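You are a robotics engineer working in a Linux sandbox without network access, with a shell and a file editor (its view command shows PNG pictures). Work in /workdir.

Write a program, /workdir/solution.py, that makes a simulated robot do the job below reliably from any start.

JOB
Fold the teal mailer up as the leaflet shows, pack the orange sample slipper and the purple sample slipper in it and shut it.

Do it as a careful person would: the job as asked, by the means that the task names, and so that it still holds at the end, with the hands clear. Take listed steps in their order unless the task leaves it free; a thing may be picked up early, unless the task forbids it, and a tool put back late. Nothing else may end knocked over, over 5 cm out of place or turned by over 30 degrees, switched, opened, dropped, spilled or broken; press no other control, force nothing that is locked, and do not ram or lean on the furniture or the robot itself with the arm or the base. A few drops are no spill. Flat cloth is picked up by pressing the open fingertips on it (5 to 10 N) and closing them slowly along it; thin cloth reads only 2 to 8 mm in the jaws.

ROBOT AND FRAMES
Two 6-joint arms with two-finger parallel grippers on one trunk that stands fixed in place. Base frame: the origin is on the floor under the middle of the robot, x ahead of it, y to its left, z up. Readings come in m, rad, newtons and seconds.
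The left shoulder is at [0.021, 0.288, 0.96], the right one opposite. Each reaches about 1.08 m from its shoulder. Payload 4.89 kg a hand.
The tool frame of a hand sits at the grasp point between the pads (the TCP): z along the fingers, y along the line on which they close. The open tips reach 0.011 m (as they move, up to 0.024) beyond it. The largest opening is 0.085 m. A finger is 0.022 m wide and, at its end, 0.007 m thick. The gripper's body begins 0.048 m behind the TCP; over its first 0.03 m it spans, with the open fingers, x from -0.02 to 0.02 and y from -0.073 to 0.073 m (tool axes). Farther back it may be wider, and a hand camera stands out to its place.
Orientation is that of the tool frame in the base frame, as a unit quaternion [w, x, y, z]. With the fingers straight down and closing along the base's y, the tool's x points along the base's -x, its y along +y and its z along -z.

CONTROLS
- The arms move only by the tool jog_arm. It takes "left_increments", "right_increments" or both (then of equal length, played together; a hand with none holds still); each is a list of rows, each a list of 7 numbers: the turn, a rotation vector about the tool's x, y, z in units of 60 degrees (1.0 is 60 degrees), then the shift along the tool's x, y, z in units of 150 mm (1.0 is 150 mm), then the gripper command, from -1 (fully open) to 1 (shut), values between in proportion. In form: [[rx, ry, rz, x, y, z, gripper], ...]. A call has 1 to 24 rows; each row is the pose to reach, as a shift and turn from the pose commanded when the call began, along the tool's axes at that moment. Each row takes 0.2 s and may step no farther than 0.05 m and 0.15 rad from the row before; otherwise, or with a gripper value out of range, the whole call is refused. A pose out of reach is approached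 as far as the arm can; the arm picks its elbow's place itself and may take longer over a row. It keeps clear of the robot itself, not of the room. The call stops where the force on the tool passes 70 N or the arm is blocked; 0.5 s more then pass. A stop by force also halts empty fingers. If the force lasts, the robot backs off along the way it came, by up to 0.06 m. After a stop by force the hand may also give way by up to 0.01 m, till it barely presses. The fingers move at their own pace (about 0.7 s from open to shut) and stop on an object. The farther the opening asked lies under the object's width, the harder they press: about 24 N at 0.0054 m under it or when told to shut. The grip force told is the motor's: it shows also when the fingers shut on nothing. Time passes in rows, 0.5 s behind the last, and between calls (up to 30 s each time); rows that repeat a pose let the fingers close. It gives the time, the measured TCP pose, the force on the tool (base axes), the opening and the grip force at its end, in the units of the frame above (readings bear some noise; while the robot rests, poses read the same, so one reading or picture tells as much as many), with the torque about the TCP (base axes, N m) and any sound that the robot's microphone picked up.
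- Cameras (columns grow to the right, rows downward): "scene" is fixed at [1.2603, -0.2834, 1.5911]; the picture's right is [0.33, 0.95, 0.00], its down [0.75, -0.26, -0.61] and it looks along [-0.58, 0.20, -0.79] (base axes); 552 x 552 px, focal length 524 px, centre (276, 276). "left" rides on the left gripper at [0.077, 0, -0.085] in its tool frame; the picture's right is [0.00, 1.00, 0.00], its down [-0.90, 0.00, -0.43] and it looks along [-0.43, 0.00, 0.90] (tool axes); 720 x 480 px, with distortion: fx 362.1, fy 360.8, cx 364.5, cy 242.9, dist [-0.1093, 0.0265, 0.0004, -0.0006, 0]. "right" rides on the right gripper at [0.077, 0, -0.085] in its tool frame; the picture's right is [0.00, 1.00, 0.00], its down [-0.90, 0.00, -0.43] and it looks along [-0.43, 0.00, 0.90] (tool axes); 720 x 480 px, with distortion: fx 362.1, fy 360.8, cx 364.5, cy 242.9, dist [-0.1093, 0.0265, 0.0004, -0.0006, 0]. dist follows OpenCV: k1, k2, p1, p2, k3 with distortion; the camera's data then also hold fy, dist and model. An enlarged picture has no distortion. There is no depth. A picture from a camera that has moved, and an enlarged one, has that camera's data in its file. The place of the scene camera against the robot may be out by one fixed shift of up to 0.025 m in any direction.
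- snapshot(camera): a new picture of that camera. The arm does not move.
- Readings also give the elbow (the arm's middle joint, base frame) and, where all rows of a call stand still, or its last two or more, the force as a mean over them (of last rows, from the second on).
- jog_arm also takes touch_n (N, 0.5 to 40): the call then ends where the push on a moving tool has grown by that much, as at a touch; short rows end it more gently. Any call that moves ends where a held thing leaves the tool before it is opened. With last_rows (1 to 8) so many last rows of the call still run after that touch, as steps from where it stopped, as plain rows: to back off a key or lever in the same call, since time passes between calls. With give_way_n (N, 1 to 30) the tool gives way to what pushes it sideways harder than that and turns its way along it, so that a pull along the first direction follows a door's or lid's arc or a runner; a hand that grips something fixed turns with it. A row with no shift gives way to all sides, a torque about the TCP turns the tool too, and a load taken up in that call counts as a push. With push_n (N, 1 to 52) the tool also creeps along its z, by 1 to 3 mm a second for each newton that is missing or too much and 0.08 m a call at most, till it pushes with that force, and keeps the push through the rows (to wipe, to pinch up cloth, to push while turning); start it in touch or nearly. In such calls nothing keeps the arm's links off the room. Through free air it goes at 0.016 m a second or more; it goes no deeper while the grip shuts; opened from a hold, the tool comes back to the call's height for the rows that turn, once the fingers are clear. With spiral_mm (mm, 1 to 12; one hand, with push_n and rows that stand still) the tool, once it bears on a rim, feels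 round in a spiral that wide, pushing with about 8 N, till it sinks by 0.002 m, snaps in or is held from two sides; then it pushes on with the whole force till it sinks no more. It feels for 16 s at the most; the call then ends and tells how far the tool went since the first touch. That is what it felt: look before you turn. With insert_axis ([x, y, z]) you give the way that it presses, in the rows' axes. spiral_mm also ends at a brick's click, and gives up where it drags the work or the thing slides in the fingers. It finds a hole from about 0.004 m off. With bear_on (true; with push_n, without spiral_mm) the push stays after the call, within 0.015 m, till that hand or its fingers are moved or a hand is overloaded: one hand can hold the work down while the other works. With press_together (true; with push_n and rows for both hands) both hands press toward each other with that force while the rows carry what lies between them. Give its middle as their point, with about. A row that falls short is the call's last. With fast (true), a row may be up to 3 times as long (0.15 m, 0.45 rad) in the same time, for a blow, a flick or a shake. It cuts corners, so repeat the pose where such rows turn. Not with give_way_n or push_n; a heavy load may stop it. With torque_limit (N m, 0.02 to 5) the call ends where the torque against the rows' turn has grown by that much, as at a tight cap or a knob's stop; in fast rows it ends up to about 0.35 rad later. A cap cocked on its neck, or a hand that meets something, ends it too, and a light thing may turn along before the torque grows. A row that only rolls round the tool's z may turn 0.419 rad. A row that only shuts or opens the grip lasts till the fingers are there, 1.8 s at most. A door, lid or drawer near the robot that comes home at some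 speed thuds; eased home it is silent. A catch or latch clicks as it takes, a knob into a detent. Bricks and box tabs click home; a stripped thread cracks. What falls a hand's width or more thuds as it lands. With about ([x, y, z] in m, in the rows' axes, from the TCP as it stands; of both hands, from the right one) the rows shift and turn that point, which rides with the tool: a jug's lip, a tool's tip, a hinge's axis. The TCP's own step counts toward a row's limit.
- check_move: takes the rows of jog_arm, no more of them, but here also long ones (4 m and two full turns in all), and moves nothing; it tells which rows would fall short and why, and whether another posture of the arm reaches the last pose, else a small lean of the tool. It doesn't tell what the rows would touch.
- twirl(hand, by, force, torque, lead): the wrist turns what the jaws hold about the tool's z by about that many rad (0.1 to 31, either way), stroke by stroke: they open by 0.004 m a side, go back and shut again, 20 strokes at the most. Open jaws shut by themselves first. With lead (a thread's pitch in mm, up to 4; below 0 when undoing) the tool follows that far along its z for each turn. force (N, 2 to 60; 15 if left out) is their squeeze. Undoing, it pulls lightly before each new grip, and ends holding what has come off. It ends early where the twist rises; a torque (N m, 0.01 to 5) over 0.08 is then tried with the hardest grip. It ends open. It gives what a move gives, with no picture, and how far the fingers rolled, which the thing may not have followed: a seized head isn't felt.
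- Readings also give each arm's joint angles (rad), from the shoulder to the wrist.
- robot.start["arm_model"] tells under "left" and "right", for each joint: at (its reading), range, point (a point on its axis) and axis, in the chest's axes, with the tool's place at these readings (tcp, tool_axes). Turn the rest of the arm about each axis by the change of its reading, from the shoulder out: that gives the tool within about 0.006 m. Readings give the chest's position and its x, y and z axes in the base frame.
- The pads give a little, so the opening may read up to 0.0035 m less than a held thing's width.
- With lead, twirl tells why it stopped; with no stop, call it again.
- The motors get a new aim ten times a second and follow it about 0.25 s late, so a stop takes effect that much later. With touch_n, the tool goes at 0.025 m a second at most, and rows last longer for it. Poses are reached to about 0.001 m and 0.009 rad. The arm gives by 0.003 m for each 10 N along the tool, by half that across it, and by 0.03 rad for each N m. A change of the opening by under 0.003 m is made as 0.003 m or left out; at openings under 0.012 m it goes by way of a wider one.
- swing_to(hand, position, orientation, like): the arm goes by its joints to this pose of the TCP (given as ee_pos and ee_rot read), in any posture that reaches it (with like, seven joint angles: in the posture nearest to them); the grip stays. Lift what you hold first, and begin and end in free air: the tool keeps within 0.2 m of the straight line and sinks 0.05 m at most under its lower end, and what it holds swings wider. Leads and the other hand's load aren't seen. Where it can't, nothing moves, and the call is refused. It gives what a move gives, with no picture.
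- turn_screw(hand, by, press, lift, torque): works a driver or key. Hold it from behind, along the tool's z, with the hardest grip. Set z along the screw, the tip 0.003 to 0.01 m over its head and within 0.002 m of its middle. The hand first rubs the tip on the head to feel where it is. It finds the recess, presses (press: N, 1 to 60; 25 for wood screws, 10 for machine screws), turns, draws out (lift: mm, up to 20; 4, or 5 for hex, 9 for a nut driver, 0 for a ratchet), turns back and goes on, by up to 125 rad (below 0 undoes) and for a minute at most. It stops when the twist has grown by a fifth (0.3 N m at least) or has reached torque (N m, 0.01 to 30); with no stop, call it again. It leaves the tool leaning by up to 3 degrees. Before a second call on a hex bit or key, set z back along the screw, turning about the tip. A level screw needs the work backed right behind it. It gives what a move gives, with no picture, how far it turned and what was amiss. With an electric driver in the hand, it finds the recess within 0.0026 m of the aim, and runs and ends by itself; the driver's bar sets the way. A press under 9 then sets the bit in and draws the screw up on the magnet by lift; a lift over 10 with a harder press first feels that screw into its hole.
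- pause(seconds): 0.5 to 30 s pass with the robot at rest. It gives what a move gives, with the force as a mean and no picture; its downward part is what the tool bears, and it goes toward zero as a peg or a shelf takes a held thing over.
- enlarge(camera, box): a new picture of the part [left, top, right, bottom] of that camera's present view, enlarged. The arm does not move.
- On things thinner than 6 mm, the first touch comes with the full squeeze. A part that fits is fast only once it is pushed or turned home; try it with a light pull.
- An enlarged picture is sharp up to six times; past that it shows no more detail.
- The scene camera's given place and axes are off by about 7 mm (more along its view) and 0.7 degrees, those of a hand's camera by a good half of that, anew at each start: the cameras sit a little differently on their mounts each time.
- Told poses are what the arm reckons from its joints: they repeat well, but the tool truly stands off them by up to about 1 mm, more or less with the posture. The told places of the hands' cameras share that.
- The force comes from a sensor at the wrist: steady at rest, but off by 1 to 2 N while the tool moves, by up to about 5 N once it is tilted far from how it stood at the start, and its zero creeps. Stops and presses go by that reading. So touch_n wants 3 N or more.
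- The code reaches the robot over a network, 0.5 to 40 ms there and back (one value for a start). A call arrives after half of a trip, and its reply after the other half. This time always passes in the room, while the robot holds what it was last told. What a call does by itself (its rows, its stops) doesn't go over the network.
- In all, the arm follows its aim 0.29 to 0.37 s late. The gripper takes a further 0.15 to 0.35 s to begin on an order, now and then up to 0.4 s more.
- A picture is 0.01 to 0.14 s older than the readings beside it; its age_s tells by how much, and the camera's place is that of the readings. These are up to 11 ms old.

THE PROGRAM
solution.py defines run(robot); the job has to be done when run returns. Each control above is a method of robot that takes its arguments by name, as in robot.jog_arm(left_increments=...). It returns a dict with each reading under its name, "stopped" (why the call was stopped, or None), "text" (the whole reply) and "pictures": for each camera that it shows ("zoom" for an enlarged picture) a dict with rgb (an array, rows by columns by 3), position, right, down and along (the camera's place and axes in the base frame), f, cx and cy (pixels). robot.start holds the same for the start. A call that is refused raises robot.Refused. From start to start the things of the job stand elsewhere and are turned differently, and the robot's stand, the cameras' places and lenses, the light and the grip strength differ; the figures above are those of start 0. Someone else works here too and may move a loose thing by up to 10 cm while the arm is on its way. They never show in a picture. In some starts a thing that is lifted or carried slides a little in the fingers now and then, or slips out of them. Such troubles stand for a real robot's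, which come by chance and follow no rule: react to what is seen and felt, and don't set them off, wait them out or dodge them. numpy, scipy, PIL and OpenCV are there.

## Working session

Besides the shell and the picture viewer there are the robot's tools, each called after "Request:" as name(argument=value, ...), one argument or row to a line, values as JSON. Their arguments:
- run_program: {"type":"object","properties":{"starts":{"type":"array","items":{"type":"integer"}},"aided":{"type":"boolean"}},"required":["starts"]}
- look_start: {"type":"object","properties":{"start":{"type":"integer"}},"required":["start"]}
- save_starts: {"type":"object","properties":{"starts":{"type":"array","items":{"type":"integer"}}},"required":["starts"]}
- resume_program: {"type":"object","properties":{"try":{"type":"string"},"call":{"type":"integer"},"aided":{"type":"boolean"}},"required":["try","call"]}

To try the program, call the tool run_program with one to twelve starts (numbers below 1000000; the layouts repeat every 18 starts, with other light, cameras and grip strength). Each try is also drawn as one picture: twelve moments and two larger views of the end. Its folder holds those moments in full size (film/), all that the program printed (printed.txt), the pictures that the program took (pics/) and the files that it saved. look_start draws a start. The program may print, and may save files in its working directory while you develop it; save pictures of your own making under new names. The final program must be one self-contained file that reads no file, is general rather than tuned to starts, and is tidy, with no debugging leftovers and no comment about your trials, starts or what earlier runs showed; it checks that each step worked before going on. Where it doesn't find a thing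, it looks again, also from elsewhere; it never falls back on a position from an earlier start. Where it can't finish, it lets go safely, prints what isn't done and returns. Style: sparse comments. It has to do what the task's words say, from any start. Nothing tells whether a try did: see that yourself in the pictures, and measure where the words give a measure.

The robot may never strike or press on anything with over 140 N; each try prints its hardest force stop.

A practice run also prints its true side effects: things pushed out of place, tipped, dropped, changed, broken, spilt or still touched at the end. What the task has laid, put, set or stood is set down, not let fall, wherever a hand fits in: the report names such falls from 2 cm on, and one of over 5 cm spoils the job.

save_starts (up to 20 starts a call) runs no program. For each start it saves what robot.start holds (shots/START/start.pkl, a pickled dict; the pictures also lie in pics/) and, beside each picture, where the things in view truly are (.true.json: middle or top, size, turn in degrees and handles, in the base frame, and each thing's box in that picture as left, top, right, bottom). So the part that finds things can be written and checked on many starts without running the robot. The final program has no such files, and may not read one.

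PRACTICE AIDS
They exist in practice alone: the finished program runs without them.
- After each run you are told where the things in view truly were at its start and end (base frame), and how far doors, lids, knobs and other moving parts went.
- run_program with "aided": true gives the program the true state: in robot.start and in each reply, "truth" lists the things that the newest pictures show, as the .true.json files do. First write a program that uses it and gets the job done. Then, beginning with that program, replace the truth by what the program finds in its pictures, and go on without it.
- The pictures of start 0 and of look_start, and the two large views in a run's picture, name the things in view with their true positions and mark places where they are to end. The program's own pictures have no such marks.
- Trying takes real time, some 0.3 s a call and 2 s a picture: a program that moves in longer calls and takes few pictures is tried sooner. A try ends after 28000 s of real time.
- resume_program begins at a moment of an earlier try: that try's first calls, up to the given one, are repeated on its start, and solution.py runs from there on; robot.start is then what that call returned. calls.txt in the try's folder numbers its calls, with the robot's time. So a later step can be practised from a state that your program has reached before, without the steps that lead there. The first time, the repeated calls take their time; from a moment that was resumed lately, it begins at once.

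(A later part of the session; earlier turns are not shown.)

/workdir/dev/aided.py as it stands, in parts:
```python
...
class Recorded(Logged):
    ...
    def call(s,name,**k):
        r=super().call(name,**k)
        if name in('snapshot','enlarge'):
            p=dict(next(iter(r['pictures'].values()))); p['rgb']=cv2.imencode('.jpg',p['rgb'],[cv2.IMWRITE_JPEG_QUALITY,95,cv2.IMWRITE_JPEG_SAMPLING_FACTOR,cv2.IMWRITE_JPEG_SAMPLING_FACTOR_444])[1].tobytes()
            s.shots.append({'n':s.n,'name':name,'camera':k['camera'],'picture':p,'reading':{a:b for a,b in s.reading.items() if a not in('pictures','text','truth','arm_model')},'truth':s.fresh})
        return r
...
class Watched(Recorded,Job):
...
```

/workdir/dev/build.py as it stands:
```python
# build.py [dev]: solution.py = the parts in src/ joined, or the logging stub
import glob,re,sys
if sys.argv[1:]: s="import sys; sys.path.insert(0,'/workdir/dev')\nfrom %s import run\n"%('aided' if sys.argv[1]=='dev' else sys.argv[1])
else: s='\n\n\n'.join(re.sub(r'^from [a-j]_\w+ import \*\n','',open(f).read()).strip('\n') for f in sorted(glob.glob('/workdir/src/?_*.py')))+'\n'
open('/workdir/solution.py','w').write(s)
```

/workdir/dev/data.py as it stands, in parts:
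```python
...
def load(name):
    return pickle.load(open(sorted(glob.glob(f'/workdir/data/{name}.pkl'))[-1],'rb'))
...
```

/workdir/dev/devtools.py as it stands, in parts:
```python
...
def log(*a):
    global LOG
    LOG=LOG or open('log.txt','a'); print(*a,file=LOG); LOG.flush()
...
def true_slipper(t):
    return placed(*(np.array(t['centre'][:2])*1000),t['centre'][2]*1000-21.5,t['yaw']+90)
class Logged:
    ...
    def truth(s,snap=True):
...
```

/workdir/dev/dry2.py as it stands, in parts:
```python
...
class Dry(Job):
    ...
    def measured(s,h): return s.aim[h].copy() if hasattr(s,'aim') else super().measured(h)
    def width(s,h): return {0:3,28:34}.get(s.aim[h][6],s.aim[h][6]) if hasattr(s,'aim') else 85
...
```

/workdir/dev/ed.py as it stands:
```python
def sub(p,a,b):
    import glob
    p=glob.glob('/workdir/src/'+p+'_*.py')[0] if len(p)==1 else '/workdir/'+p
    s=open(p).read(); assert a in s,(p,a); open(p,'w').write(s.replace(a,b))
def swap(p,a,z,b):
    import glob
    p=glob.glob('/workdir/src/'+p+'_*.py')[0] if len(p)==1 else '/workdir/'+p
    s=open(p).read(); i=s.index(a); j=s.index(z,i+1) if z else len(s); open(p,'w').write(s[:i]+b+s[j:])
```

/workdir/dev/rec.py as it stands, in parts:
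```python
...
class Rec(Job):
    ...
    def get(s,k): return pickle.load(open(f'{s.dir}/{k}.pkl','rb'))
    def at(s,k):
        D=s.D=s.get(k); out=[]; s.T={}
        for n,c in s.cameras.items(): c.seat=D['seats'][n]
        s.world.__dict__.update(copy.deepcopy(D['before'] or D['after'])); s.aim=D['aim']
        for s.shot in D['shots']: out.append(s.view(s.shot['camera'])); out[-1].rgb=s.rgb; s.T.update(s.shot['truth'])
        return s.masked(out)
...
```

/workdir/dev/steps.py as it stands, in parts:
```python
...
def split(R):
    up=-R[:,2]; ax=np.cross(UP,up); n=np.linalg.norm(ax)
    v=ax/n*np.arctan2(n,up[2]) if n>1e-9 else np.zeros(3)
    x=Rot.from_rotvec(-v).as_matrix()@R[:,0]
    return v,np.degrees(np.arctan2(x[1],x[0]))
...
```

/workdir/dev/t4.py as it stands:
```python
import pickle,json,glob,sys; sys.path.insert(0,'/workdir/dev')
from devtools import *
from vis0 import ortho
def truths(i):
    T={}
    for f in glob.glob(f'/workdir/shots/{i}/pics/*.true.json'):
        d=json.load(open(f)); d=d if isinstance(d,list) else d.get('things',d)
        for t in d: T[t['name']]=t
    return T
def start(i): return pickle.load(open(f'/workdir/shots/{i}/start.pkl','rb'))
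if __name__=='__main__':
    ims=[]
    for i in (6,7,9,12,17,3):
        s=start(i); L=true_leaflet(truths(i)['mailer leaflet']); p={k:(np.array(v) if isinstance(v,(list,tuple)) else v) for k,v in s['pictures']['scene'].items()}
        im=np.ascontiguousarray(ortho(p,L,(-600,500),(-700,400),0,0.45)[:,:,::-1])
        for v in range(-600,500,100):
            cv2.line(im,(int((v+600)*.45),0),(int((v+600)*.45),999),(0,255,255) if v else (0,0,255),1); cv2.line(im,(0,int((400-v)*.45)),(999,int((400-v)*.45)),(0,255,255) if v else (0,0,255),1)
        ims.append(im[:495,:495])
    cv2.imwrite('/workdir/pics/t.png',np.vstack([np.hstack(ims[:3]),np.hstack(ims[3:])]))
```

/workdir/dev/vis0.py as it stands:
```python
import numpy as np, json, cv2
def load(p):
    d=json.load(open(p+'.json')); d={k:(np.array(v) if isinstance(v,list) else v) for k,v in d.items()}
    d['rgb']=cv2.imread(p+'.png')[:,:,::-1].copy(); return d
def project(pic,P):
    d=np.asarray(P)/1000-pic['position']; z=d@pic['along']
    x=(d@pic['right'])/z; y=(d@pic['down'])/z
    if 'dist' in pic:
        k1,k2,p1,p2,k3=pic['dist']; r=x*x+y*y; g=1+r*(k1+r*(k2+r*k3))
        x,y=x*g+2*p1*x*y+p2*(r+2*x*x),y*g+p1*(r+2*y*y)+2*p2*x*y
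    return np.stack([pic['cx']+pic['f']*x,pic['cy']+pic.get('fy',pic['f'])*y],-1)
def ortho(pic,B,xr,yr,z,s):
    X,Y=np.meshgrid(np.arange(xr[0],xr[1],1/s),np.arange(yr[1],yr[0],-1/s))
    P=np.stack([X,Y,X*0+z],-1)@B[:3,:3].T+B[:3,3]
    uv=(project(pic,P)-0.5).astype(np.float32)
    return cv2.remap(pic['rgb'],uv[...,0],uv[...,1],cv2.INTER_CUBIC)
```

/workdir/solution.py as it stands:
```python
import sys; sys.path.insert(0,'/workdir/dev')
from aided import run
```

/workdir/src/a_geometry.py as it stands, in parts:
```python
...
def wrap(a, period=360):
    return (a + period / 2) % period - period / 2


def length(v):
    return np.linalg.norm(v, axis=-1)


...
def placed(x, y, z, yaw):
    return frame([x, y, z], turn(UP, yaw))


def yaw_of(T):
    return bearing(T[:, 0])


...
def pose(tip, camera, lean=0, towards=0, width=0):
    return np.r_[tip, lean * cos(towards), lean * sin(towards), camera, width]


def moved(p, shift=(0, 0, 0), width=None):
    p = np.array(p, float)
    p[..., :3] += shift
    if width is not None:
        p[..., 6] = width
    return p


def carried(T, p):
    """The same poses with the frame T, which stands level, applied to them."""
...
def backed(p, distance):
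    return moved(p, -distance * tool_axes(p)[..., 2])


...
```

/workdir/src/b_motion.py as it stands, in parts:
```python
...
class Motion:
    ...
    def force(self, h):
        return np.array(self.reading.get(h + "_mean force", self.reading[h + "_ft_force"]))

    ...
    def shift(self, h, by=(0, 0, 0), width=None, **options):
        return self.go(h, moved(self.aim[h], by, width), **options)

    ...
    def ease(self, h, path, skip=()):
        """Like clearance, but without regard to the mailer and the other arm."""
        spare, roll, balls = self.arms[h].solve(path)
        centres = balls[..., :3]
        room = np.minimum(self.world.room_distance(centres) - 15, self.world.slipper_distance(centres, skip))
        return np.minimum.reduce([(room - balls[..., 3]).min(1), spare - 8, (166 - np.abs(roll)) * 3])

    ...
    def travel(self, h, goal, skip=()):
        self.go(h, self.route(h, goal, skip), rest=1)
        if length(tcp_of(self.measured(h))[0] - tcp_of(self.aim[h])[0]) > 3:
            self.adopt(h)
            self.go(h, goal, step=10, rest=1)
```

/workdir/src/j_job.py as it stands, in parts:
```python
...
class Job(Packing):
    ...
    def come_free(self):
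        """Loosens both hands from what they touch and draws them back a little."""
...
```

View /workdir/pics/t.png

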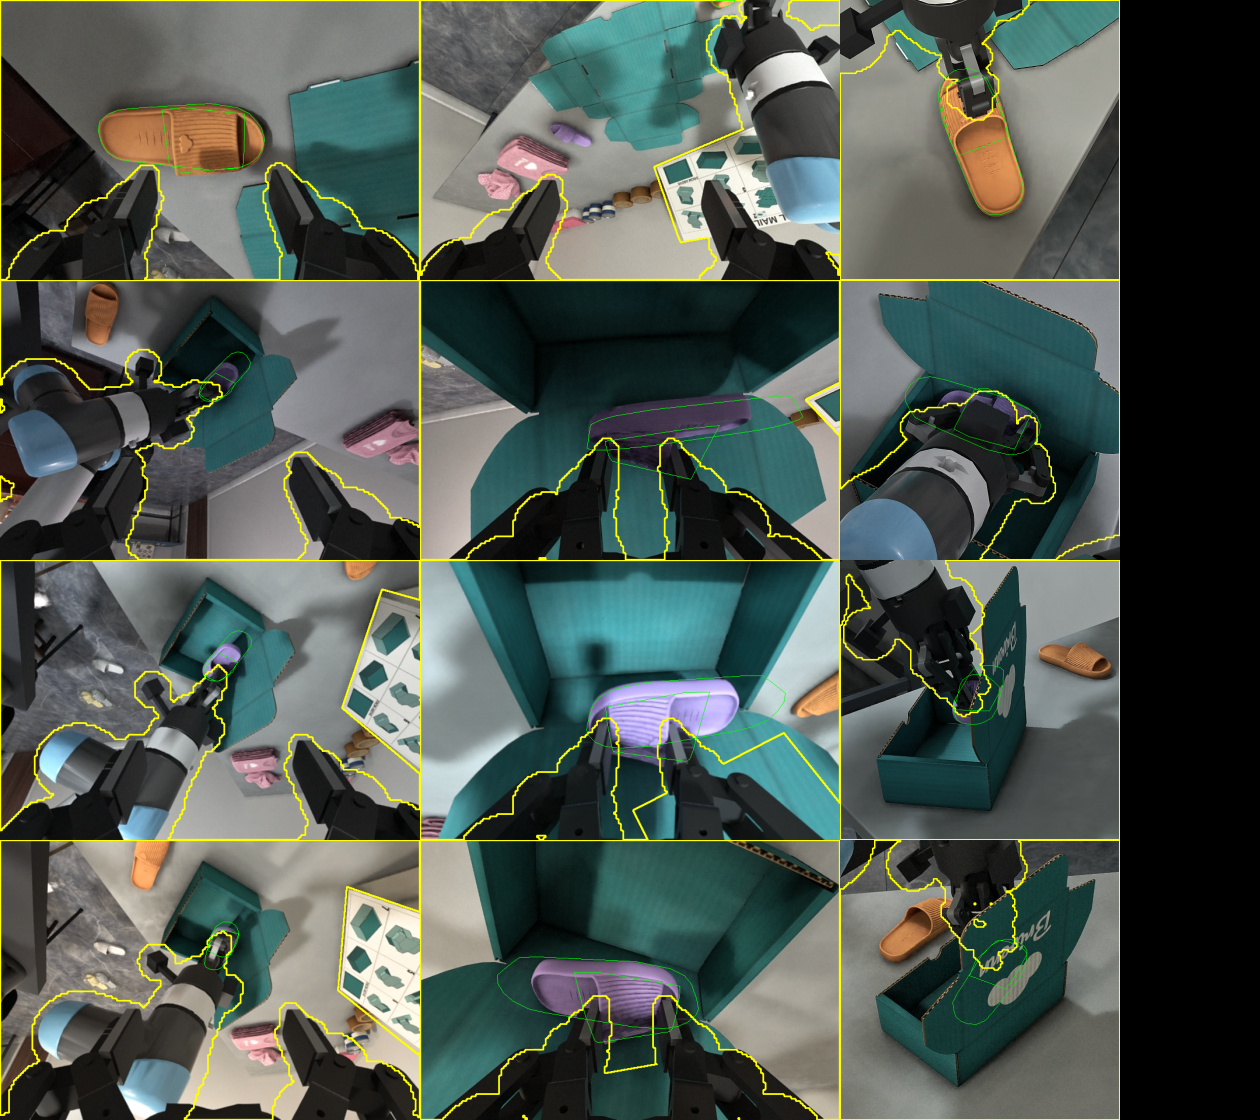

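```bash
cd /workdir/dev && cat > a.py <<'E'
from rec import *
from t4 import truths
for i in range(18):
    T=truths(i); print(i,*[(np.array(T[c+' sample slipper']['size'])*1000) for c in SLIPPERS],end=' | ')
print()
for st,k in ((21,25),(21,26),(24,35),(28,45)):
    r=Rec(51,st); r.at(k); print({a:b for a,b in r.T['purple sample slipper'].items()}, [s['truth'].get('purple sample slipper',{}).get('centre') for s in r.D['shots']], r.aim['right'])
E
python3 a.py
```

```text
0 [ 55. 139.  41.] [ 55. 139.  41.] | 1 [ 55. 139.  41.] [ 55. 139.  41.] | 2 [ 55. 139.  41.] [ 55. 139.  41.] | 3 [ 55. 139.  41.] [ 55. 139.  41.] | 4 [ 55. 139.  41.] [ 55. 139.  41.] | 5 [ 55. 139.  41.] [ 55. 139.  41.] | 6 [ 55. 139.  41.] [ 55. 139.  41.] | 7 [ 55. 139.  41.] [ 55. 139.  41.] | 8 [ 55. 139.  41.] [ 55. 139.  41.] | 9 [ 55. 139.  41.] [ 55. 139.  41.] | 10 [ 55. 139.  41.] [ 55. 139.  41.] | 11 [ 55. 139.  41.] [ 55. 139.  41.] | 12 [ 55. 139.  41.] [ 55. 139.  41.] | 13 [ 55. 139.  41.] [ 55. 139.  41.] | 14 [ 55. 139.  41.] [ 55. 139.  41.] | 15 [ 55. 139.  41.] [ 55. 139.  41.] | 16 [ 55. 139.  41.] [ 55. 139.  41.] | 17 [ 55. 139.  41.] [ 55. 139.  41.] | 
{'name': 'purple sample slipper', 'centre': [1.021, 0.041, 0.761], 'size': [0.055, 0.139, 0.041], 'yaw': -147.0, 'tilt': 0, 'foot_top_z': [0.74, 0.781]} [[1.021, 0.041, 0.761], [1.021, 0.041, 0.761], [1.021, 0.041, 0.761]] [1036.    16.2  784.2  -37.3  -34.2 -146.6   28. ]
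{'name': 'purple sample slipper', 'centre': [0.541, -0.016, 0.852], 'size': [0.055, 0.139, 0.041], 'yaw': 177.0, 'tilt': 3, 'foot_top_z': [0.828, 0.876]} [[0.542, -0.016, 0.852], [0.542, -0.016, 0.852], [0.541, -0.016, 0.852]] [ 538.   -53.2  853.2  -50.6    0.5 -189.6   28. ]
{'name': 'purple sample slipper', 'centre': [0.551, 0.033, 0.85], 'size': [0.055, 0.139, 0.041], 'yaw': -175.0, 'tilt': 2, 'foot_top_z': [0.827, 0.873]} [[0.551, 0.033, 0.85], [0.551, 0.033, 0.85], [0.551, 0.033, 0.85]] [553.5  -4.4 850.1 -19.8  -8.4 181.1  28. ]
{'name': 'purple sample slipper', 'centre': [0.542, 0.007, 0.849], 'size': [0.055, 0.139, 0.041], 'yaw': 18.0, 'tilt': 2, 'foot_top_z': [0.825, 0.873]} [[0.542, 0.007, 0.849], [0.542, 0.007, 0.849], [0.542, 0.007, 0.849]] [ 530.    32.4  849.9  -21.5    0.7 -160.    28. ]
```

```bash
cd /workdir/dev && cat > s_grip.py <<'E'
from aided import *
import itertools
def trial(b,h,name,z,pitch,w,dx=0,dy=0,dyaw=0,lean=0,pic=False):
    W=b.world; t=lambda: b.seen[name+' sample slipper']
    for k in range(2):
        T=true_slipper(t()); T[2,3]=739.5; W.slippers[name]=T
        G=[carried(T@placed(29+dx,dy,0,dyaw),np.r_[0,0,z+9*abs(sin(lean)),pitch,lean,c,64]) for c in (90,270)]
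        g=G[np.argmax(b.ease(h,np.array(G),SLIPPERS))]
        if length((backed(g,40)-b.aim[h])[:3])>1: b.travel(h,backed(g,40),(name,))
    b.go(h,g,step=12,rest=1); o=f'TRIAL z{z} p{pitch} w{w} off {dx},{dy},{dyaw},{lean} fz{b.force(h)[2]:.0f}:'
    def say():
        p=carried(np.linalg.inv(true_slipper(t())),b.measured(h))
        return f" | w{b.width(h):.1f} g{b.reading[h+'_grasp_force']:.0f} {p[:3].round()} {wrap(p[5]-90,180):.0f} t{t()['tilt']}"
    try:
        b.shift(h,width=w,rest=4); o+=say()
        if pic: b.call('snapshot',camera=h)
        b.shift(h,UP*12,step=12)
        p=b.aim[h]; b.go(h,moved(p,[40,0,0]),p,moved(p,[0,40,0]),p); o+=say()
    except Trouble: o+=' LOST'+say()
    b.go(h,moved(g,width=w),step=8,loose=True); b.shift(h,width=64,rest=3,loose=True); b.go(h,backed(g,40),step=20,loose=True); log(o)
def setup(robot):
    b=Watched(robot); b.truth(False); b.world.corner=placed(250,-150,739.5,yaw_of(b.world.leaflet) if b.world.leaflet is not None else 0)
    b.world.corner=pickle.load(open('/workdir/dev/corners.pkl','rb'))[int(os.getcwd().split('start')[1].split('_')[0])%18]; b.world.box[2,3]=739.5
    b.travel('right',pose([400,-450,1150],180,width=85)); b.truth(); return b
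def run(robot):
    b=setup(robot)
    try:
        for w,pitch,z in itertools.product((40,36,32,28),(0,8,16),(15,18)): trial(b,'left','orange',z+(pitch-8)*0.35,pitch,w,pic=(pitch==8 and z==18))
    except Exception: log(traceback.format_exc())
E
python3 build.py s_grip
```

```text
(no output)
```

Request:
run_program(
  starts=[23,28],
  aided=true,
)

```text
start 23: the program ran to its end; ended at 281 s after 192 calls; force stops 0; side effects: none; picture: runs/052_start23/film.png
truly, at the start (base frame, m): teal mailer middle [0.745, 0.02, 0.741], turned -24.0 degrees; orange sample slipper middle [0.413, 0.004, 0.761], turned -38.0 degrees; teal mailer inside top [0.747, 0.023, 0.743], turned -24.0 degrees; purple sample slipper middle [1.035, 0.071, 0.761], turned -174.0 degrees; mailer leaflet middle [0.748, 0.515, 0.873], turned 0.0 degrees; teal mailer left lid wing middle [0.721, 0.249, 0.741], turned to 0.0 degrees (shut 90.0, open 0.0); teal mailer tuck flap middle [0.862, 0.289, 0.741], turned to -0.0 degrees (shut 90.0, open 0.0); teal mailer lid middle [0.824, 0.202, 0.741], turned to -0.0 degrees (shut 90.0, open 0.0); teal mailer left back ear middle [0.667, 0.161, 0.741], turned to 0.0 degrees (shut 90.0, open 0.0); teal mailer back wall middle [0.785, 0.112, 0.741], turned to -0.0 degrees (shut 90.0, open 0.0); teal mailer left outer wall middle [0.623, 0.073, 0.741], turned to 0.0 degrees (shut 90.0, open 0.0); teal mailer left wall top middle [0.59, 0.088, 0.741], turned to 0.0 degrees (shut 90.0, open 0.0); teal mailer right lid wing middle [0.929, 0.158, 0.741], turned to 0.0 degrees (shut 90.0, open 0.0); teal mailer left inner wall middle [0.557, 0.102, 0.741], turned to 0.0 degrees (shut 90.0, open 0.0); teal mailer front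 wall middle [0.705, -0.072, 0.741], turned to 0.0 degrees (shut 90.0, open 0.0); teal mailer left front ear middle [0.588, -0.02, 0.741], turned to -0.0 degrees (shut 90.0, open 0.0)
truly, at the end (base frame, m): teal mailer middle [0.758, 0.02, 0.742], turned -24.0 degrees; orange sample slipper middle [0.319, 0.077, 0.761], turned -75.0 degrees; teal mailer inside top [0.759, 0.023, 0.743], turned -24.0 degrees; purple sample slipper middle [1.035, 0.071, 0.761], turned -174.0 degrees; teal mailer left inner wall middle [0.571, 0.103, 0.742], turned to -0.0 degrees (shut 90.0, open 0.0); teal mailer left wall top middle [0.603, 0.088, 0.742], turned to -0.0 degrees (shut 90.0, open 0.0); teal mailer left front ear middle [0.601, -0.019, 0.742], turned to 0.0 degrees (shut 90.0, open 0.0); teal mailer left outer wall middle [0.636, 0.074, 0.742], turned to 0.0 degrees (shut 90.0, open 0.0); teal mailer left back ear middle [0.681, 0.162, 0.742], turned to 0.0 degrees (shut 90.0, open 0.0); teal mailer front wall middle [0.717, -0.072, 0.742], turned to 0.0 degrees (shut 90.0, open 0.0); teal mailer left lid wing middle [0.735, 0.249, 0.742], turned to 0.0 degrees (shut 90.0, open 0.0); teal mailer back wall middle [0.799, 0.111, 0.742], turned to -0.0 degrees (shut 90.0, open 0.0)
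truly, parts that move: teal mailer left lid wing turns from 90 (shut) to 0 (open) degrees: 0 at the start, 0 to 0 on the way, 0 at the end; teal mailer tuck flap turns from 90 (shut) to 0 (open) degrees: -0 at the start, -0 to -0 on the way, -0 at the end; teal mailer lid turns from 90 (shut) to 0 (open) degrees: -0 at the start, -0 to -0 on the way, 0 at the end; teal mailer left back ear turns from 90 (shut) to 0 (open) degrees: 0 at the start, 0 to 0 on the way, 0 at the end; teal mailer back wall turns from 90 (shut) to 0 (open) degrees: -0 at the start, -0 to -0 on the way, -0 at the end; teal mailer left outer wall turns from 90 (shut) to 0 (open) degrees: 0 at the start, 0 to 0 on the way, 0 at the end; teal mailer left wall top turns from 90 (shut) to 0 (open) degrees: 0 at the start, 0 to 0 on the way, -0 at the end; teal mailer right lid wing turns from 90 (shut) to 0 (open) degrees: 0 at the start, 0 to 0 on the way, 0 at the end

start 28: the program ran to its end; ended at 36 s after 20 calls; force stops 1, the hardest at 70 N; side effects: gift sample orange is still touched; picture: runs/052_start28/film.png
truly, at the start (base frame, m): teal mailer middle [0.674, -0.111, 0.741], turned -89.0 degrees; orange sample slipper middle [0.34, 0.062, 0.761], turned 6.0 degrees; teal mailer inside top [0.678, -0.111, 0.743], turned -89.0 degrees; purple sample slipper middle [0.9, -0.351, 0.761], turned -177.0 degrees; teal mailer right inner wall middle [0.679, -0.316, 0.741], turned to 0.0 degrees (shut 90.0, open 0.0); teal mailer right wall top middle [0.678, -0.281, 0.741], turned to 0.0 degrees (shut 90.0, open 0.0); teal mailer left inner wall middle [0.67, 0.093, 0.741], turned to 0.0 degrees (shut 90.0, open 0.0); teal mailer right outer wall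 middle [0.677, -0.245, 0.741], turned to 0.0 degrees (shut 90.0, open 0.0); teal mailer right front ear middle [0.578, -0.241, 0.741], turned to -0.0 degrees (shut 90.0, open 0.0); teal mailer left wall top middle [0.671, 0.058, 0.741], turned to 0.0 degrees (shut 90.0, open 0.0); teal mailer left outer wall middle [0.672, 0.022, 0.741], turned to 0.0 degrees (shut 90.0, open 0.0); teal mailer right back ear middle [0.776, -0.237, 0.741], turned to 0.0 degrees (shut 90.0, open 0.0); teal mailer left front ear middle [0.573, 0.014, 0.741], turned to -0.0 degrees (shut 90.0, open 0.0); teal mailer left back ear middle [0.77, 0.018, 0.741], turned to 0.0 degrees (shut 90.0, open 0.0); mailer leaflet middle [0.949, 0.212, 0.873], turned -33.0 degrees; teal mailer front wall middle [0.575, -0.114, 0.741], turned to 0.0 degrees (shut 90.0, open 0.0)
truly, at the end (base frame, m): teal mailer middle [0.674, -0.111, 0.741], turned -89.0 degrees; orange sample slipper middle [0.334, 0.072, 0.761], turned 4.0 degrees; teal mailer inside top [0.678, -0.111, 0.743], turned -89.0 degrees; purple sample slipper middle [0.9, -0.351, 0.761], turned -177.0 degrees; teal mailer left front ear middle [0.573, 0.014, 0.741], turned to -0.0 degrees (shut 90.0, open 0.0); teal mailer front wall middle [0.575, -0.114, 0.741], turned to 0.0 degrees (shut 90.0, open 0.0); teal mailer left inner wall middle [0.67, 0.093, 0.741], turned to 0.0 degrees (shut 90.0, open 0.0); teal mailer left wall top middle [0.671, 0.058, 0.741], turned to 0.0 degrees (shut 90.0, open 0.0); teal mailer left outer wall middle [0.672, 0.022, 0.741], turned to 0.0 degrees (shut 90.0, open 0.0); teal mailer right front ear middle [0.578, -0.241, 0.741], turned to -0.0 degrees (shut 90.0, open 0.0); teal mailer left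 back ear middle [0.77, 0.018, 0.741], turned to 0.0 degrees (shut 90.0, open 0.0)
truly, parts that move: teal mailer right inner wall turns from 90 (shut) to 0 (open) degrees: 0 at the start, 0 to 0 on the way, 0 at the end; teal mailer right wall top turns from 90 (shut) to 0 (open) degrees: 0 at the start, 0 to 0 on the way, 0 at the end; teal mailer left inner wall turns from 90 (shut) to 0 (open) degrees: 0 at the start, 0 to 0 on the way, 0 at the end; teal mailer right outer wall turns from 90 (shut) to 0 (open) degrees: 0 at the start, 0 to 0 on the way, 0 at the end; teal mailer right front ear turns from 90 (shut) to 0 (open) degrees: -0 at the start, -0 to -0 on the way, -0 at the end; teal mailer left wall top turns from 90 (shut) to 0 (open) degrees: 0 at the start, 0 to 0 on the way, 0 at the end; teal mailer left outer wall turns from 90 (shut) to 0 (open) degrees: 0 at the start, 0 to 0 on the way, 0 at the end; teal mailer right back ear turns from 90 (shut) to 0 (open) degrees: 0 at the start, 0 to 0 on the way, 0 at the end
```

```bash
cd /workdir && for s in 23 28; do grep "TRIAL\|Error\|Trouble" runs/052_start$s/log.txt | sed 's/TRIAL //; s/ off 0,0,0,0//; s/\. / /g; s/\.\]/]/g; s/  */ /g'; echo; done
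```

```text
z12.2 p0 w40 fz4: LOST | w42.1 g6 [30 0 13] 2 t0
z15.2 p0 w40 fz0: | w40.3 g3 [28 0 14] 1 t1 | w39.5 g2 [29 0 14] 1 t5
z15.0 p8 w40 fz8: | w40.3 g4 [31 -0 15] 1 t1 | w40.3 g3 [30 -0 15] 1 t1
z18.0 p8 w40 fz4: | w40.3 g3 [31 0 17] 1 t1 | w40.3 g3 [31 1 19] 1 t2
z17.8 p16 w40 fz10: LOST | w46.8 g3 [25 -1 19] 0 t0
z20.8 p16 w40 fz7: LOST | w41.1 g2 [30 0 19] 1 t2
z12.2 p0 w36 fz5: | w37.2 g4 [33 -0 12] 2 t0 | w36.9 g2 [32 1 12] 2 t6
z15.2 p0 w36 fz0: | w35.6 g0 [28 0 13] 2 t3 LOST | w36.4 g1 [24 0 28] 1 t0
z15.0 p8 w36 fz10: | w36.9 g10 [34 -0 14] 2 t2 LOST | w36.9 g3 [25 -0 31] 1 t1
z18.0 p8 w36 fz6: | w37.7 g7 [33 2 16] 3 t2 LOST | w34.3 g1 [22 3 32] 1 t1
z17.8 p16 w36 fz10: | w37.2 g5 [32 1 13] 1 t3 LOST | w46.0 g1 [30 3 29] 1 t1
z20.8 p16 w36 fz7: | w35.9 g28 [34 -0 17] 2 t3 LOST | w39.3 g19 [31 -0 20] 1 t1
z12.2 p0 w32 fz4: | w34.1 g10 [37 -0 12] 3 t1 | w33.3 g9 [37 -1 12] 2 t5
z15.2 p0 w32 fz1: | w34.1 g8 [29 -0 12] 2 t4 | w32.5 g6 [23 -1 30] 1 t1
z15.0 p8 w32 fz6: | w34.8 g12 [35 -1 14] 3 t2 | w34.3 g11 [35 -1 13] 3 t2
z18.0 p8 w32 fz3: | w34.8 g9 [36 1 16] 3 t2 | w35.1 g10 [36 1 16] 3 t2
z17.8 p16 w32 fz9: | w34.8 g12 [35 1 13] 3 t4 | w34.8 g13 [35 2 13] 3 t4
z20.8 p16 w32 fz8: | w34.8 g10 [36 -0 16] 3 t3 | w35.1 g12 [36 -0 16] 3 t3
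z12.2 p0 w28 fz4: | w32.0 g17 [38 3 13] 3 t2 LOST | w32.8 g10 [31 5 -1] 8 t29
z15.2 p0 w28 fz26: | w30.4 g8 [ 32 2 -24] 3 t65 | w28.3 g0 [ 32 2 -23] 2 t63
z15.0 p8 w28 fz18: | w29.1 g5 [ 25 -2 -28] -1 t72 | w27.3 g0 [ 25 -2 -27] -1 t71
z18.0 p8 w28 fz15: | w31.2 g13 [ 26 -2 -27] -1 t75 | w28.3 g1 [ 26 -1 -17] -2 t58
z17.8 p16 w28 fz8: | w30.4 g3 [ 21 -1 -27] -0 t65 | w28.9 g0 [ 20 -1 -20] -2 t69
z20.8 p16 w28 fz8: | w32.8 g20 [37 2 15] 2 t5 | w32.8 g20 [37 2 15] 2 t5

z12.2 p0 w40 fz2: LOST | w50.1 g0 [30 -1 14] 2 t0
z15.2 p0 w40 fz1: | w40.5 g3 [28 -0 16] 1 t0 | w40.5 g3 [28 0 15] 1 t0
 b.go(h,g,step=12,rest=1); o=f'z{z} p{pitch} w{w} off {dx},{dy},{dyaw},{lean} fz{b.force(h)[2]:.0f}:'
 raise Trouble(f"a move was stopped ({why})")
a_geometry.Trouble: a move was stopped (stopped in row 5 (left hand): the force on the tool passed its limit at 70 N (the readings are from after the stop); the commanded pose is now the measured one)
```

```bash
cd /workdir/dev
python3 - <<'E'
from ed import *
swap('dev/s_grip.py','def trial(','def setup(','''def trial(b,h,name,home,grip,dx=0,dy=0,dyaw=0):
    W=b.world; t=lambda: b.seen[name+' sample slipper']
    for k in range(2):
        T=true_slipper(t()); T[2,3]=739.5; W.slippers[name]=T
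        G=np.array([carried(T@placed(dx,dy,0,0)@placed(grip[0],0,0,dyaw),np.r_[0,grip[1:5],grip[5]+c,grip[6]]) for c in (0,180)])
        e=b.ease(h,G,SLIPPERS); g=G[e.argmax()]
        if e.max()<8: return
        if length((backed(g,40)-b.aim[h])[:3])>1: b.travel(h,backed(g,40),(name,))
    b.go(h,backed(g,12)); b.go(h,g,step=6,touch_n=12); o=f'TRIAL {grip[[0,2,3,4]].round()} off {dx},{dy},{dyaw} fz{b.force(h)[2]:.0f}: '
    def say():
        p=carried(np.linalg.inv(true_slipper(t())),b.measured(h))
        return f" | w{b.width(h):.0f} g{b.reading[h+'_grasp_force']:.0f} {p[:3].round()} t{t()['tilt']}"
    try:
        for w in range(38 if grip[5] else 47,28,-3):
            b.shift(h,width=w,rest=3,loose=True)
            if b.reading[h+'_grasp_force']>8.5: break
        o+=f'a{w}'+say()
        b.shift(h,UP*20,step=12); p=carried(home@np.linalg.inv(T),b.aim[h])
        b.go(h,moved(p,[0,50,0]),p,step=25); o+=say(); b.shift(h,-UP*20,step=6,touch_n=4,loose=True)
    except Trouble: o+=' LOST'+say()
    b.shift(h,width=grip[6],rest=3,loose=True); b.go(h,backed(b.aim[h],40),step=20,loose=True); log(o)
''')
swap('dev/s_grip.py','def run(',None,'''def run(robot):
    b=setup(robot); home=placed(*b.world.slippers['orange'][:2,3]+[25,0],739.5,90)
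    S=lambda z,p,l: np.r_[29,0,z+9*abs(sin(l)),p,l,90,62]; X=lambda x,l: np.r_[x,0,3+11*abs(sin(l)),l,0,0,82]
    L=[(S(z,p,0),*o) for z,p in ((16,8),(17.5,12)) for o in ((0,0,0),(4,4,0),(-4,0,8),(0,-7,0))]
    L+=[(S(16,8,l),*o) for l in (-25,-50) for o in ((0,0,0),(0,4,0),(0,-4,0),(0,8,0))]
    L+=[(X(x,l),0,3,4) for x in (-48,-15,20,35,48) for l in (0,-40)]
    for a in L:
        try: trial(b,'left','orange',home,*a)
        except Trouble as e: log('TRIAL',a,e); b.come_free()
''')
E
```

```text
(no output)
```

Request:
run_program(
  starts=[23,24],
  aided=true,
)

```text
start 23: the program ran to its end; ended at 418 s after 275 calls; force stops 0; side effects: none; picture: runs/053_start23/film.png
truly, at the start (base frame, m): teal mailer middle [0.745, 0.02, 0.741], turned -24.0 degrees; orange sample slipper middle [0.413, 0.004, 0.761], turned -38.0 degrees; teal mailer inside top [0.747, 0.023, 0.743], turned -24.0 degrees; purple sample slipper middle [1.035, 0.071, 0.761], turned -174.0 degrees; mailer leaflet middle [0.748, 0.515, 0.873], turned 0.0 degrees; teal mailer left lid wing middle [0.721, 0.249, 0.741], turned to 0.0 degrees (shut 90.0, open 0.0); teal mailer tuck flap middle [0.862, 0.289, 0.741], turned to -0.0 degrees (shut 90.0, open 0.0); teal mailer lid middle [0.824, 0.202, 0.741], turned to -0.0 degrees (shut 90.0, open 0.0); teal mailer left back ear middle [0.667, 0.161, 0.741], turned to 0.0 degrees (shut 90.0, open 0.0); teal mailer back wall middle [0.785, 0.112, 0.741], turned to -0.0 degrees (shut 90.0, open 0.0); teal mailer left outer wall middle [0.623, 0.073, 0.741], turned to 0.0 degrees (shut 90.0, open 0.0); teal mailer left wall top middle [0.59, 0.088, 0.741], turned to 0.0 degrees (shut 90.0, open 0.0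); teal mailer right lid wing middle [0.929, 0.158, 0.741], turned to 0.0 degrees (shut 90.0, open 0.0); teal mailer left inner wall middle [0.557, 0.102, 0.741], turned to 0.0 degrees (shut 90.0, open 0.0); teal mailer front wall middle [0.705, -0.072, 0.741], turned to 0.0 degrees (shut 90.0, open 0.0); teal mailer left front ear middle [0.588, -0.02, 0.741], turned to -0.0 degrees (shut 90.0, open 0.0)
truly, at the end (base frame, m): teal mailer middle [0.745, 0.02, 0.741], turned -24.0 degrees; orange sample slipper middle [0.436, 0.003, 0.761], turned 1.0 degrees; teal mailer inside top [0.747, 0.023, 0.743], turned -24.0 degrees; purple sample slipper middle [1.035, 0.071, 0.761], turned -174.0 degrees; teal mailer left inner wall middle [0.557, 0.102, 0.741], turned to 0.0 degrees (shut 90.0, open 0.0); teal mailer left front ear middle [0.588, -0.02, 0.741], turned to -0.0 degrees (shut 90.0, open 0.0); teal mailer left wall top middle [0.59, 0.088, 0.741], turned to 0.0 degrees (shut 90.0, open 0.0); teal mailer left outer wall middle [0.623, 0.073, 0.741], turned to 0.0 degrees (shut 90.0, open 0.0); teal mailer left back ear middle [0.667, 0.161, 0.741], turned to 0.0 degrees (shut 90.0, open 0.0); teal mailer front wall middle [0.705, -0.072, 0.741], turned to 0.0 degrees (shut 90.0, open 0.0); teal mailer back wall middle [0.785, 0.112, 0.741], turned to -0.0 degrees (shut 90.0, open 0.0); teal mailer left lid wing middle [0.721, 0.249, 0.741], turned to 0.0 degrees (shut 90.0, open 0.0); teal mailer right front ear middle [0.823, -0.122, 0.741], turned to -0.0 degrees (shut 90.0, open 0.0); teal mailer lid middle [0.824, 0.202, 0.741], turned to -0.0 degrees (shut 90.0, open 0.0); teal mailer right outer wall middle [0.867, -0.034, 0.741], turned to 0.0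 degrees (shut 90.0, open 0.0)
truly, parts that move: teal mailer left lid wing turns from 90 (shut) to 0 (open) degrees: 0 at the start, 0 to 0 on the way, 0 at the end; teal mailer tuck flap turns from 90 (shut) to 0 (open) degrees: -0 at the start, -0 to -0 on the way, -0 at the end; teal mailer lid turns from 90 (shut) to 0 (open) degrees: -0 at the start, -0 to -0 on the way, -0 at the end; teal mailer left back ear turns from 90 (shut) to 0 (open) degrees: 0 at the start, 0 to 0 on the way, 0 at the end; teal mailer back wall turns from 90 (shut) to 0 (open) degrees: -0 at the start, -0 to -0 on the way, -0 at the end; teal mailer left outer wall turns from 90 (shut) to 0 (open) degrees: 0 at the start, 0 to 0 on the way, 0 at the end; teal mailer left wall top turns from 90 (shut) to 0 (open) degrees: 0 at the start, 0 to 0 on the way, 0 at the end; teal mailer right lid wing turns from 90 (shut) to 0 (open) degrees: 0 at the start, 0 to 0 on the way, 0 at the end

start 24: the program ran to its end; ended at 416 s after 273 calls; force stops 0; side effects: none; picture: runs/053_start24/film.png
truly, at the start (base frame, m): teal mailer middle [0.746, -0.161, 0.741], turned -43.0 degrees; orange sample slipper middle [0.459, 0.104, 0.761], turned -86.0 degrees; teal mailer inside top [0.749, -0.158, 0.743], turned -43.0 degrees; purple sample slipper middle [1.091, -0.156, 0.761], turned 99.0 degrees; teal mailer left inner wall middle [0.596, -0.022, 0.741], turned to 0.0 degrees (shut 90.0, open 0.0); teal mailer left back ear middle [0.719, -0.001, 0.741], turned to 0.0 degrees (shut 90.0, open 0.0); teal mailer front wall middle [0.679, -0.234, 0.741], turned to 0.0 degrees (shut 90.0, open 0.0); teal mailer left wall top middle [0.622, -0.046,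 0.741], turned to 0.0 degrees (shut 90.0, open 0.0); teal mailer left lid wing middle [0.798, 0.064, 0.741], turned to 0.0 degrees (shut 90.0, open 0.0); teal mailer left outer wall middle [0.648, -0.07, 0.741], turned to 0.0 degrees (shut 90.0, open 0.0); teal mailer left front ear middle [0.585, -0.147, 0.741], turned to -0.0 degrees (shut 90.0, open 0.0); teal mailer right front ear middle [0.774, -0.32, 0.741], turned to -0.0 degrees (shut 90.0, open 0.0); mailer leaflet middle [0.975, 0.24, 0.873], turned -38.0 degrees; teal mailer back wall middle [0.814, -0.087, 0.741], turned to -0.0 degrees (shut 90.0, open 0.0); teal mailer lid middle [0.881, -0.015, 0.741], turned to -0.0 degrees (shut 90.0, open 0.0); teal mailer right outer wall middle [0.845, -0.251, 0.741], turned to 0.0 degrees (shut 90.0, open 0.0)
truly, at the end (base frame, m): teal mailer middle [0.746, -0.161, 0.741], turned -43.0 degrees; orange sample slipper middle [0.482, 0.103, 0.761], turned 0.0 degrees; teal mailer inside top [0.749, -0.158, 0.743], turned -43.0 degrees; purple sample slipper middle [1.091, -0.156, 0.761], turned 99.0 degrees; teal mailer left inner wall middle [0.596, -0.022, 0.741], turned to 0.0 degrees (shut 90.0, open 0.0); teal mailer left wall top middle [0.622, -0.046, 0.741], turned to 0.0 degrees (shut 90.0, open 0.0); teal mailer left outer wall middle [0.648, -0.07, 0.741], turned to 0.0 degrees (shut 90.0, open 0.0); teal mailer left back ear middle [0.719, -0.001, 0.741], turned to 0.0 degrees (shut 90.0, open 0.0); teal mailer left front ear middle [0.585, -0.147, 0.741], turned to -0.0 degrees (shut 90.0, open 0.0); teal mailer left lid wing middle [0.798, 0.064, 0.741], turned to 0.0 degrees (shut 90.0, open 0.0); teal mailer back wall middle [0.814, -0.087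, 0.741], turned to -0.0 degrees (shut 90.0, open 0.0); teal mailer front wall middle [0.679, -0.234, 0.741], turned to 0.0 degrees (shut 90.0, open 0.0); teal mailer lid middle [0.881, -0.015, 0.741], turned to -0.0 degrees (shut 90.0, open 0.0)
truly, parts that move: teal mailer left inner wall turns from 90 (shut) to 0 (open) degrees: 0 at the start, 0 to 0 on the way, 0 at the end; teal mailer left back ear turns from 90 (shut) to 0 (open) degrees: 0 at the start, 0 to 0 on the way, 0 at the end; teal mailer front wall turns from 90 (shut) to 0 (open) degrees: 0 at the start, 0 to 0 on the way, 0 at the end; teal mailer left wall top turns from 90 (shut) to 0 (open) degrees: 0 at the start, 0 to 0 on the way, 0 at the end; teal mailer left lid wing turns from 90 (shut) to 0 (open) degrees: 0 at the start, 0 to 0 on the way, 0 at the end; teal mailer left outer wall turns from 90 (shut) to 0 (open) degrees: 0 at the start, 0 to 0 on the way, 0 at the end; teal mailer left front ear turns from 90 (shut) to 0 (open) degrees: -0 at the start, -0 to -0 on the way, -0 at the end; teal mailer right front ear turns from 90 (shut) to 0 (open) degrees: -0 at the start, -0 to -0 on the way, -0 at the end
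```

```bash
cd /workdir && for s in 23 24; do grep "TRIAL\|Error\|Trouble" runs/053_start$s/log.txt | sed 's/TRIAL //; s/\. / /g; s/\.\]/]/g; s/  */ /g; s/\[ /[/g' | cut -c1-130; echo; done
```

```text
[29 16 8 0] off 0,0,0 fz4: a32 | w34 g11 [35 0 14] t2 | w34 g11 [35 -0 14] t2
[29 16 8 0] off 4,4,0 fz7: a38 | w41 g12 [31 3 12] t6 LOST | w38 g0 [22 5 35] t0
[29 16 8 0] off -4,0,8 fz5: a32 | w34 g9 [33 1 10] t6 LOST | w32 g1 [31 3 5] t24
[29 16 8 0] off 0,-7,0 fz4: a35 | w37 g9 [33 -5 14] t2 | w37 g9 [34 -6 15] t2
[29 18 12 0] off 0,0,0 fz2: a38 | w38 g10 [33 -0 19] t2 LOST | w38 g0 [30 0 37] t0
[29 18 12 0] off 4,4,0 fz8: a32 | w34 g11 [35 5 14] t3 | w34 g11 [35 5 14] t3
[29 18 12 0] off -4,0,8 fz7: a38 | w38 g9 [30 2 15] t2 LOST | w38 g0 [32 2 37] t0
[29 18 12 0] off 0,-7,0 fz8: a38 | w38 g9 [33 -7 16] t2 | w40 g5 [32 -6 16] t2
[29 20 8 -25] off 0,0,0 fz10: a38 | w39 g10 [33 -1 20] t1 | w40 g5 [32 -1 19] t1
[29 20 8 -25] off 0,4,0 fz9: a38 | w39 g11 [32 3 20] t1 LOST | w48 g0 [32 5 41] t0
[29 20 8 -25] off 0,-4,0 fz9: a35 | w38 g9 [34 -4 19] t2 | w38 g9 [34 -5 19] t2
[29 20 8 -25] off 0,8,0 fz8: a32 | w35 g10 [35 9 18] t2 | w35 g9 [35 8 18] t2
[29 23 8 -50] off 0,0,0 fz13: a35 | w38 g10 [35 0 21] t2 | w38 g9 [35 1 22] t2
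[29 23 8 -50] off 0,4,0 fz8: a35 | w37 g10 [34 4 21] t2 | w37 g9 [35 4 21] t2
[29 23 8 -50] off 0,-4,0 fz13: a35 | w38 g10 [36 -3 23] t1 | w38 g10 [36 -3 23] t1
[29 23 8 -50] off 0,8,0 fz7: a32 | w35 g12 [27 10 23] t2 | w35 g11 [27 10 22] t1
[-48 3 0 0] off 0,3,4 fz1: a35 | w37 g9 [-49 -2 4] t0 | w37 g10 [-49 -2 4] t0
[-48 10 -40 0] off 0,3,4 fz-0: a35 | w36 g10 [-49 -2 11] t2 | w37 g7 [-50 -1 19] t9
[-15 3 0 0] off 0,3,4 fz1: LOST | w52 g2 [-16 -1 4] t0
[-15 10 -40 0] off 0,3,4 fz-0: a35 | w38 g10 [-19 0 11] t0 | w38 g10 [-18 0 10] t1
[20 3 0 0] off 0,3,4 fz1: a41 | w42 g10 [21 -1 4] t0 | w43 g9 [22 -1 4] t1
[20 10 -40 0] off 0,3,4 fz0: a41 | w43 g9 [20 -1 10] t0 LOST | w40 g0 [2 -0 30] t0
[35 3 0 0] off 0,3,4 fz1: a38 | w41 g13 [36 -0 4] t0 | w41 g13 [37 -0 5] t1
[35 10 -40 0] off 0,3,4 fz0: a41 | w43 g9 [36 1 11] t0 | w43 g9 [36 -0 11] t1
[48 3 0 0] off 0,3,4 fz1: a38 | w41 g12 [49 0 3] t0 | w41 g11 [49 0 3] t0
[48 10 -40 0] off 0,3,4 fz0: a38 | w40 g13 [48 0 11] t1 | w40 g12 [49 0 10] t1

[29 16 8 0] off 0,0,0 fz2: a32 | w35 g13 [35 -1 14] t2 | w35 g13 [35 -0 14] t2
[29 16 8 0] off 4,4,0 fz4: LOST | w41 g8 [29 2 16] t1
[29 16 8 0] off -4,0,8 fz4: a35 | w37 g9 [32 0 15] t2 | w37 g8 [31 0 15] t2
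[29 16 8 0] off 0,-7,0 fz5: a35 | w38 g11 [34 -6 15] t2 | w38 g10 [34 -7 15] t1
[29 18 12 0] off 0,0,0 fz6: a35 | w37 g9 [33 -1 16] t2 | w37 g9 [33 -0 15] t2
[29 18 12 0] off 4,4,0 fz6: a32 | w35 g13 [34 4 14] t3 | w35 g13 [34 4 14] t3
[29 18 12 0] off -4,0,8 fz1: a32 | w36 g14 [34 0 19] t3 | w35 g13 [33 0 19] t3
[29 18 12 0] off 0,-7,0 fz6: a35 | w38 g11 [34 -6 15] t3 | w38 g10 [34 -6 15] t2
[29 20 8 -25] off 0,0,0 fz3: a35 | w38 g9 [35 -0 19] t2 | w38 g9 [34 -1 19] t2
[29 20 8 -25] off 0,4,0 fz5: a35 | w38 g9 [34 2 19] t2 | w38 g10 [34 3 19] t2
[29 20 8 -25] off 0,-4,0 fz4: a35 | w38 g12 [35 -5 19] t2 | w38 g12 [34 -5 19] t2
[29 20 8 -25] off 0,8,0 fz1: a32 | w35 g13 [34 8 18] t2 | w35 g13 [35 8 18] t2
[29 23 8 -50] off 0,0,0 fz4: a35 | w38 g13 [34 -2 22] t3 | w38 g12 [34 -2 21] t3
[29 23 8 -50] off 0,4,0 fz0: a35 | w38 g10 [26 3 22] t3 | w38 g10 [26 3 22] t2
[29 23 8 -50] off 0,-4,0 fz4: a38 | w41 g12 [34 -5 24] t1 | w40 g8 [34 -5 23] t2
[29 23 8 -50] off 0,8,0 fz3: a32 | w35 g14 [35 10 21] t3 | w35 g14 [35 9 20] t3
[-48 3 0 0] off 0,3,4 fz0: a38 | w39 g10 [-48 -2 4] t0 LOST | w41 g1 [-45 -4 24] t0
[-48 10 -40 0] off 0,3,4 fz2: a32 | w35 g12 [-49 0 10] t1 LOST | w32 g0 [-77 -1 30] t0
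[-15 3 0 0] off 0,3,4 fz0: a38 | w40 g12 [-15 -1 3] t0 | w40 g11 [-15 -1 3] t0
[-15 10 -40 0] off 0,3,4 fz2: a41 | w46 g14 [-18 0 10] t1 LOST | w48 g1 [-17 2 31] t0
[20 3 0 0] off 0,3,4 fz0: LOST | w57 g0 [22 -0 4] t0
[20 10 -40 0] off 0,3,4 fz2: a41 | w44 g10 [21 0 11] t0 | w44 g10 [20 0 11] t0
[35 3 0 0] off 0,3,4 fz1: a41 | w44 g9 [37 0 3] t0 | w44 g10 [37 0 3] t0
[35 10 -40 0] off 0,3,4 fz2: a41 | w43 g9 [34 1 11] t0 | w44 g10 [34 1 11] t0
[48 3 0 0] off 0,3,4 fz0: LOST | w54 g1 [49 0 4] t0
[48 10 -40 0] off 0,3,4 fz2: a41 | w43 g9 [49 1 10] t0 | w43 g9 [48 1 11] t0
```

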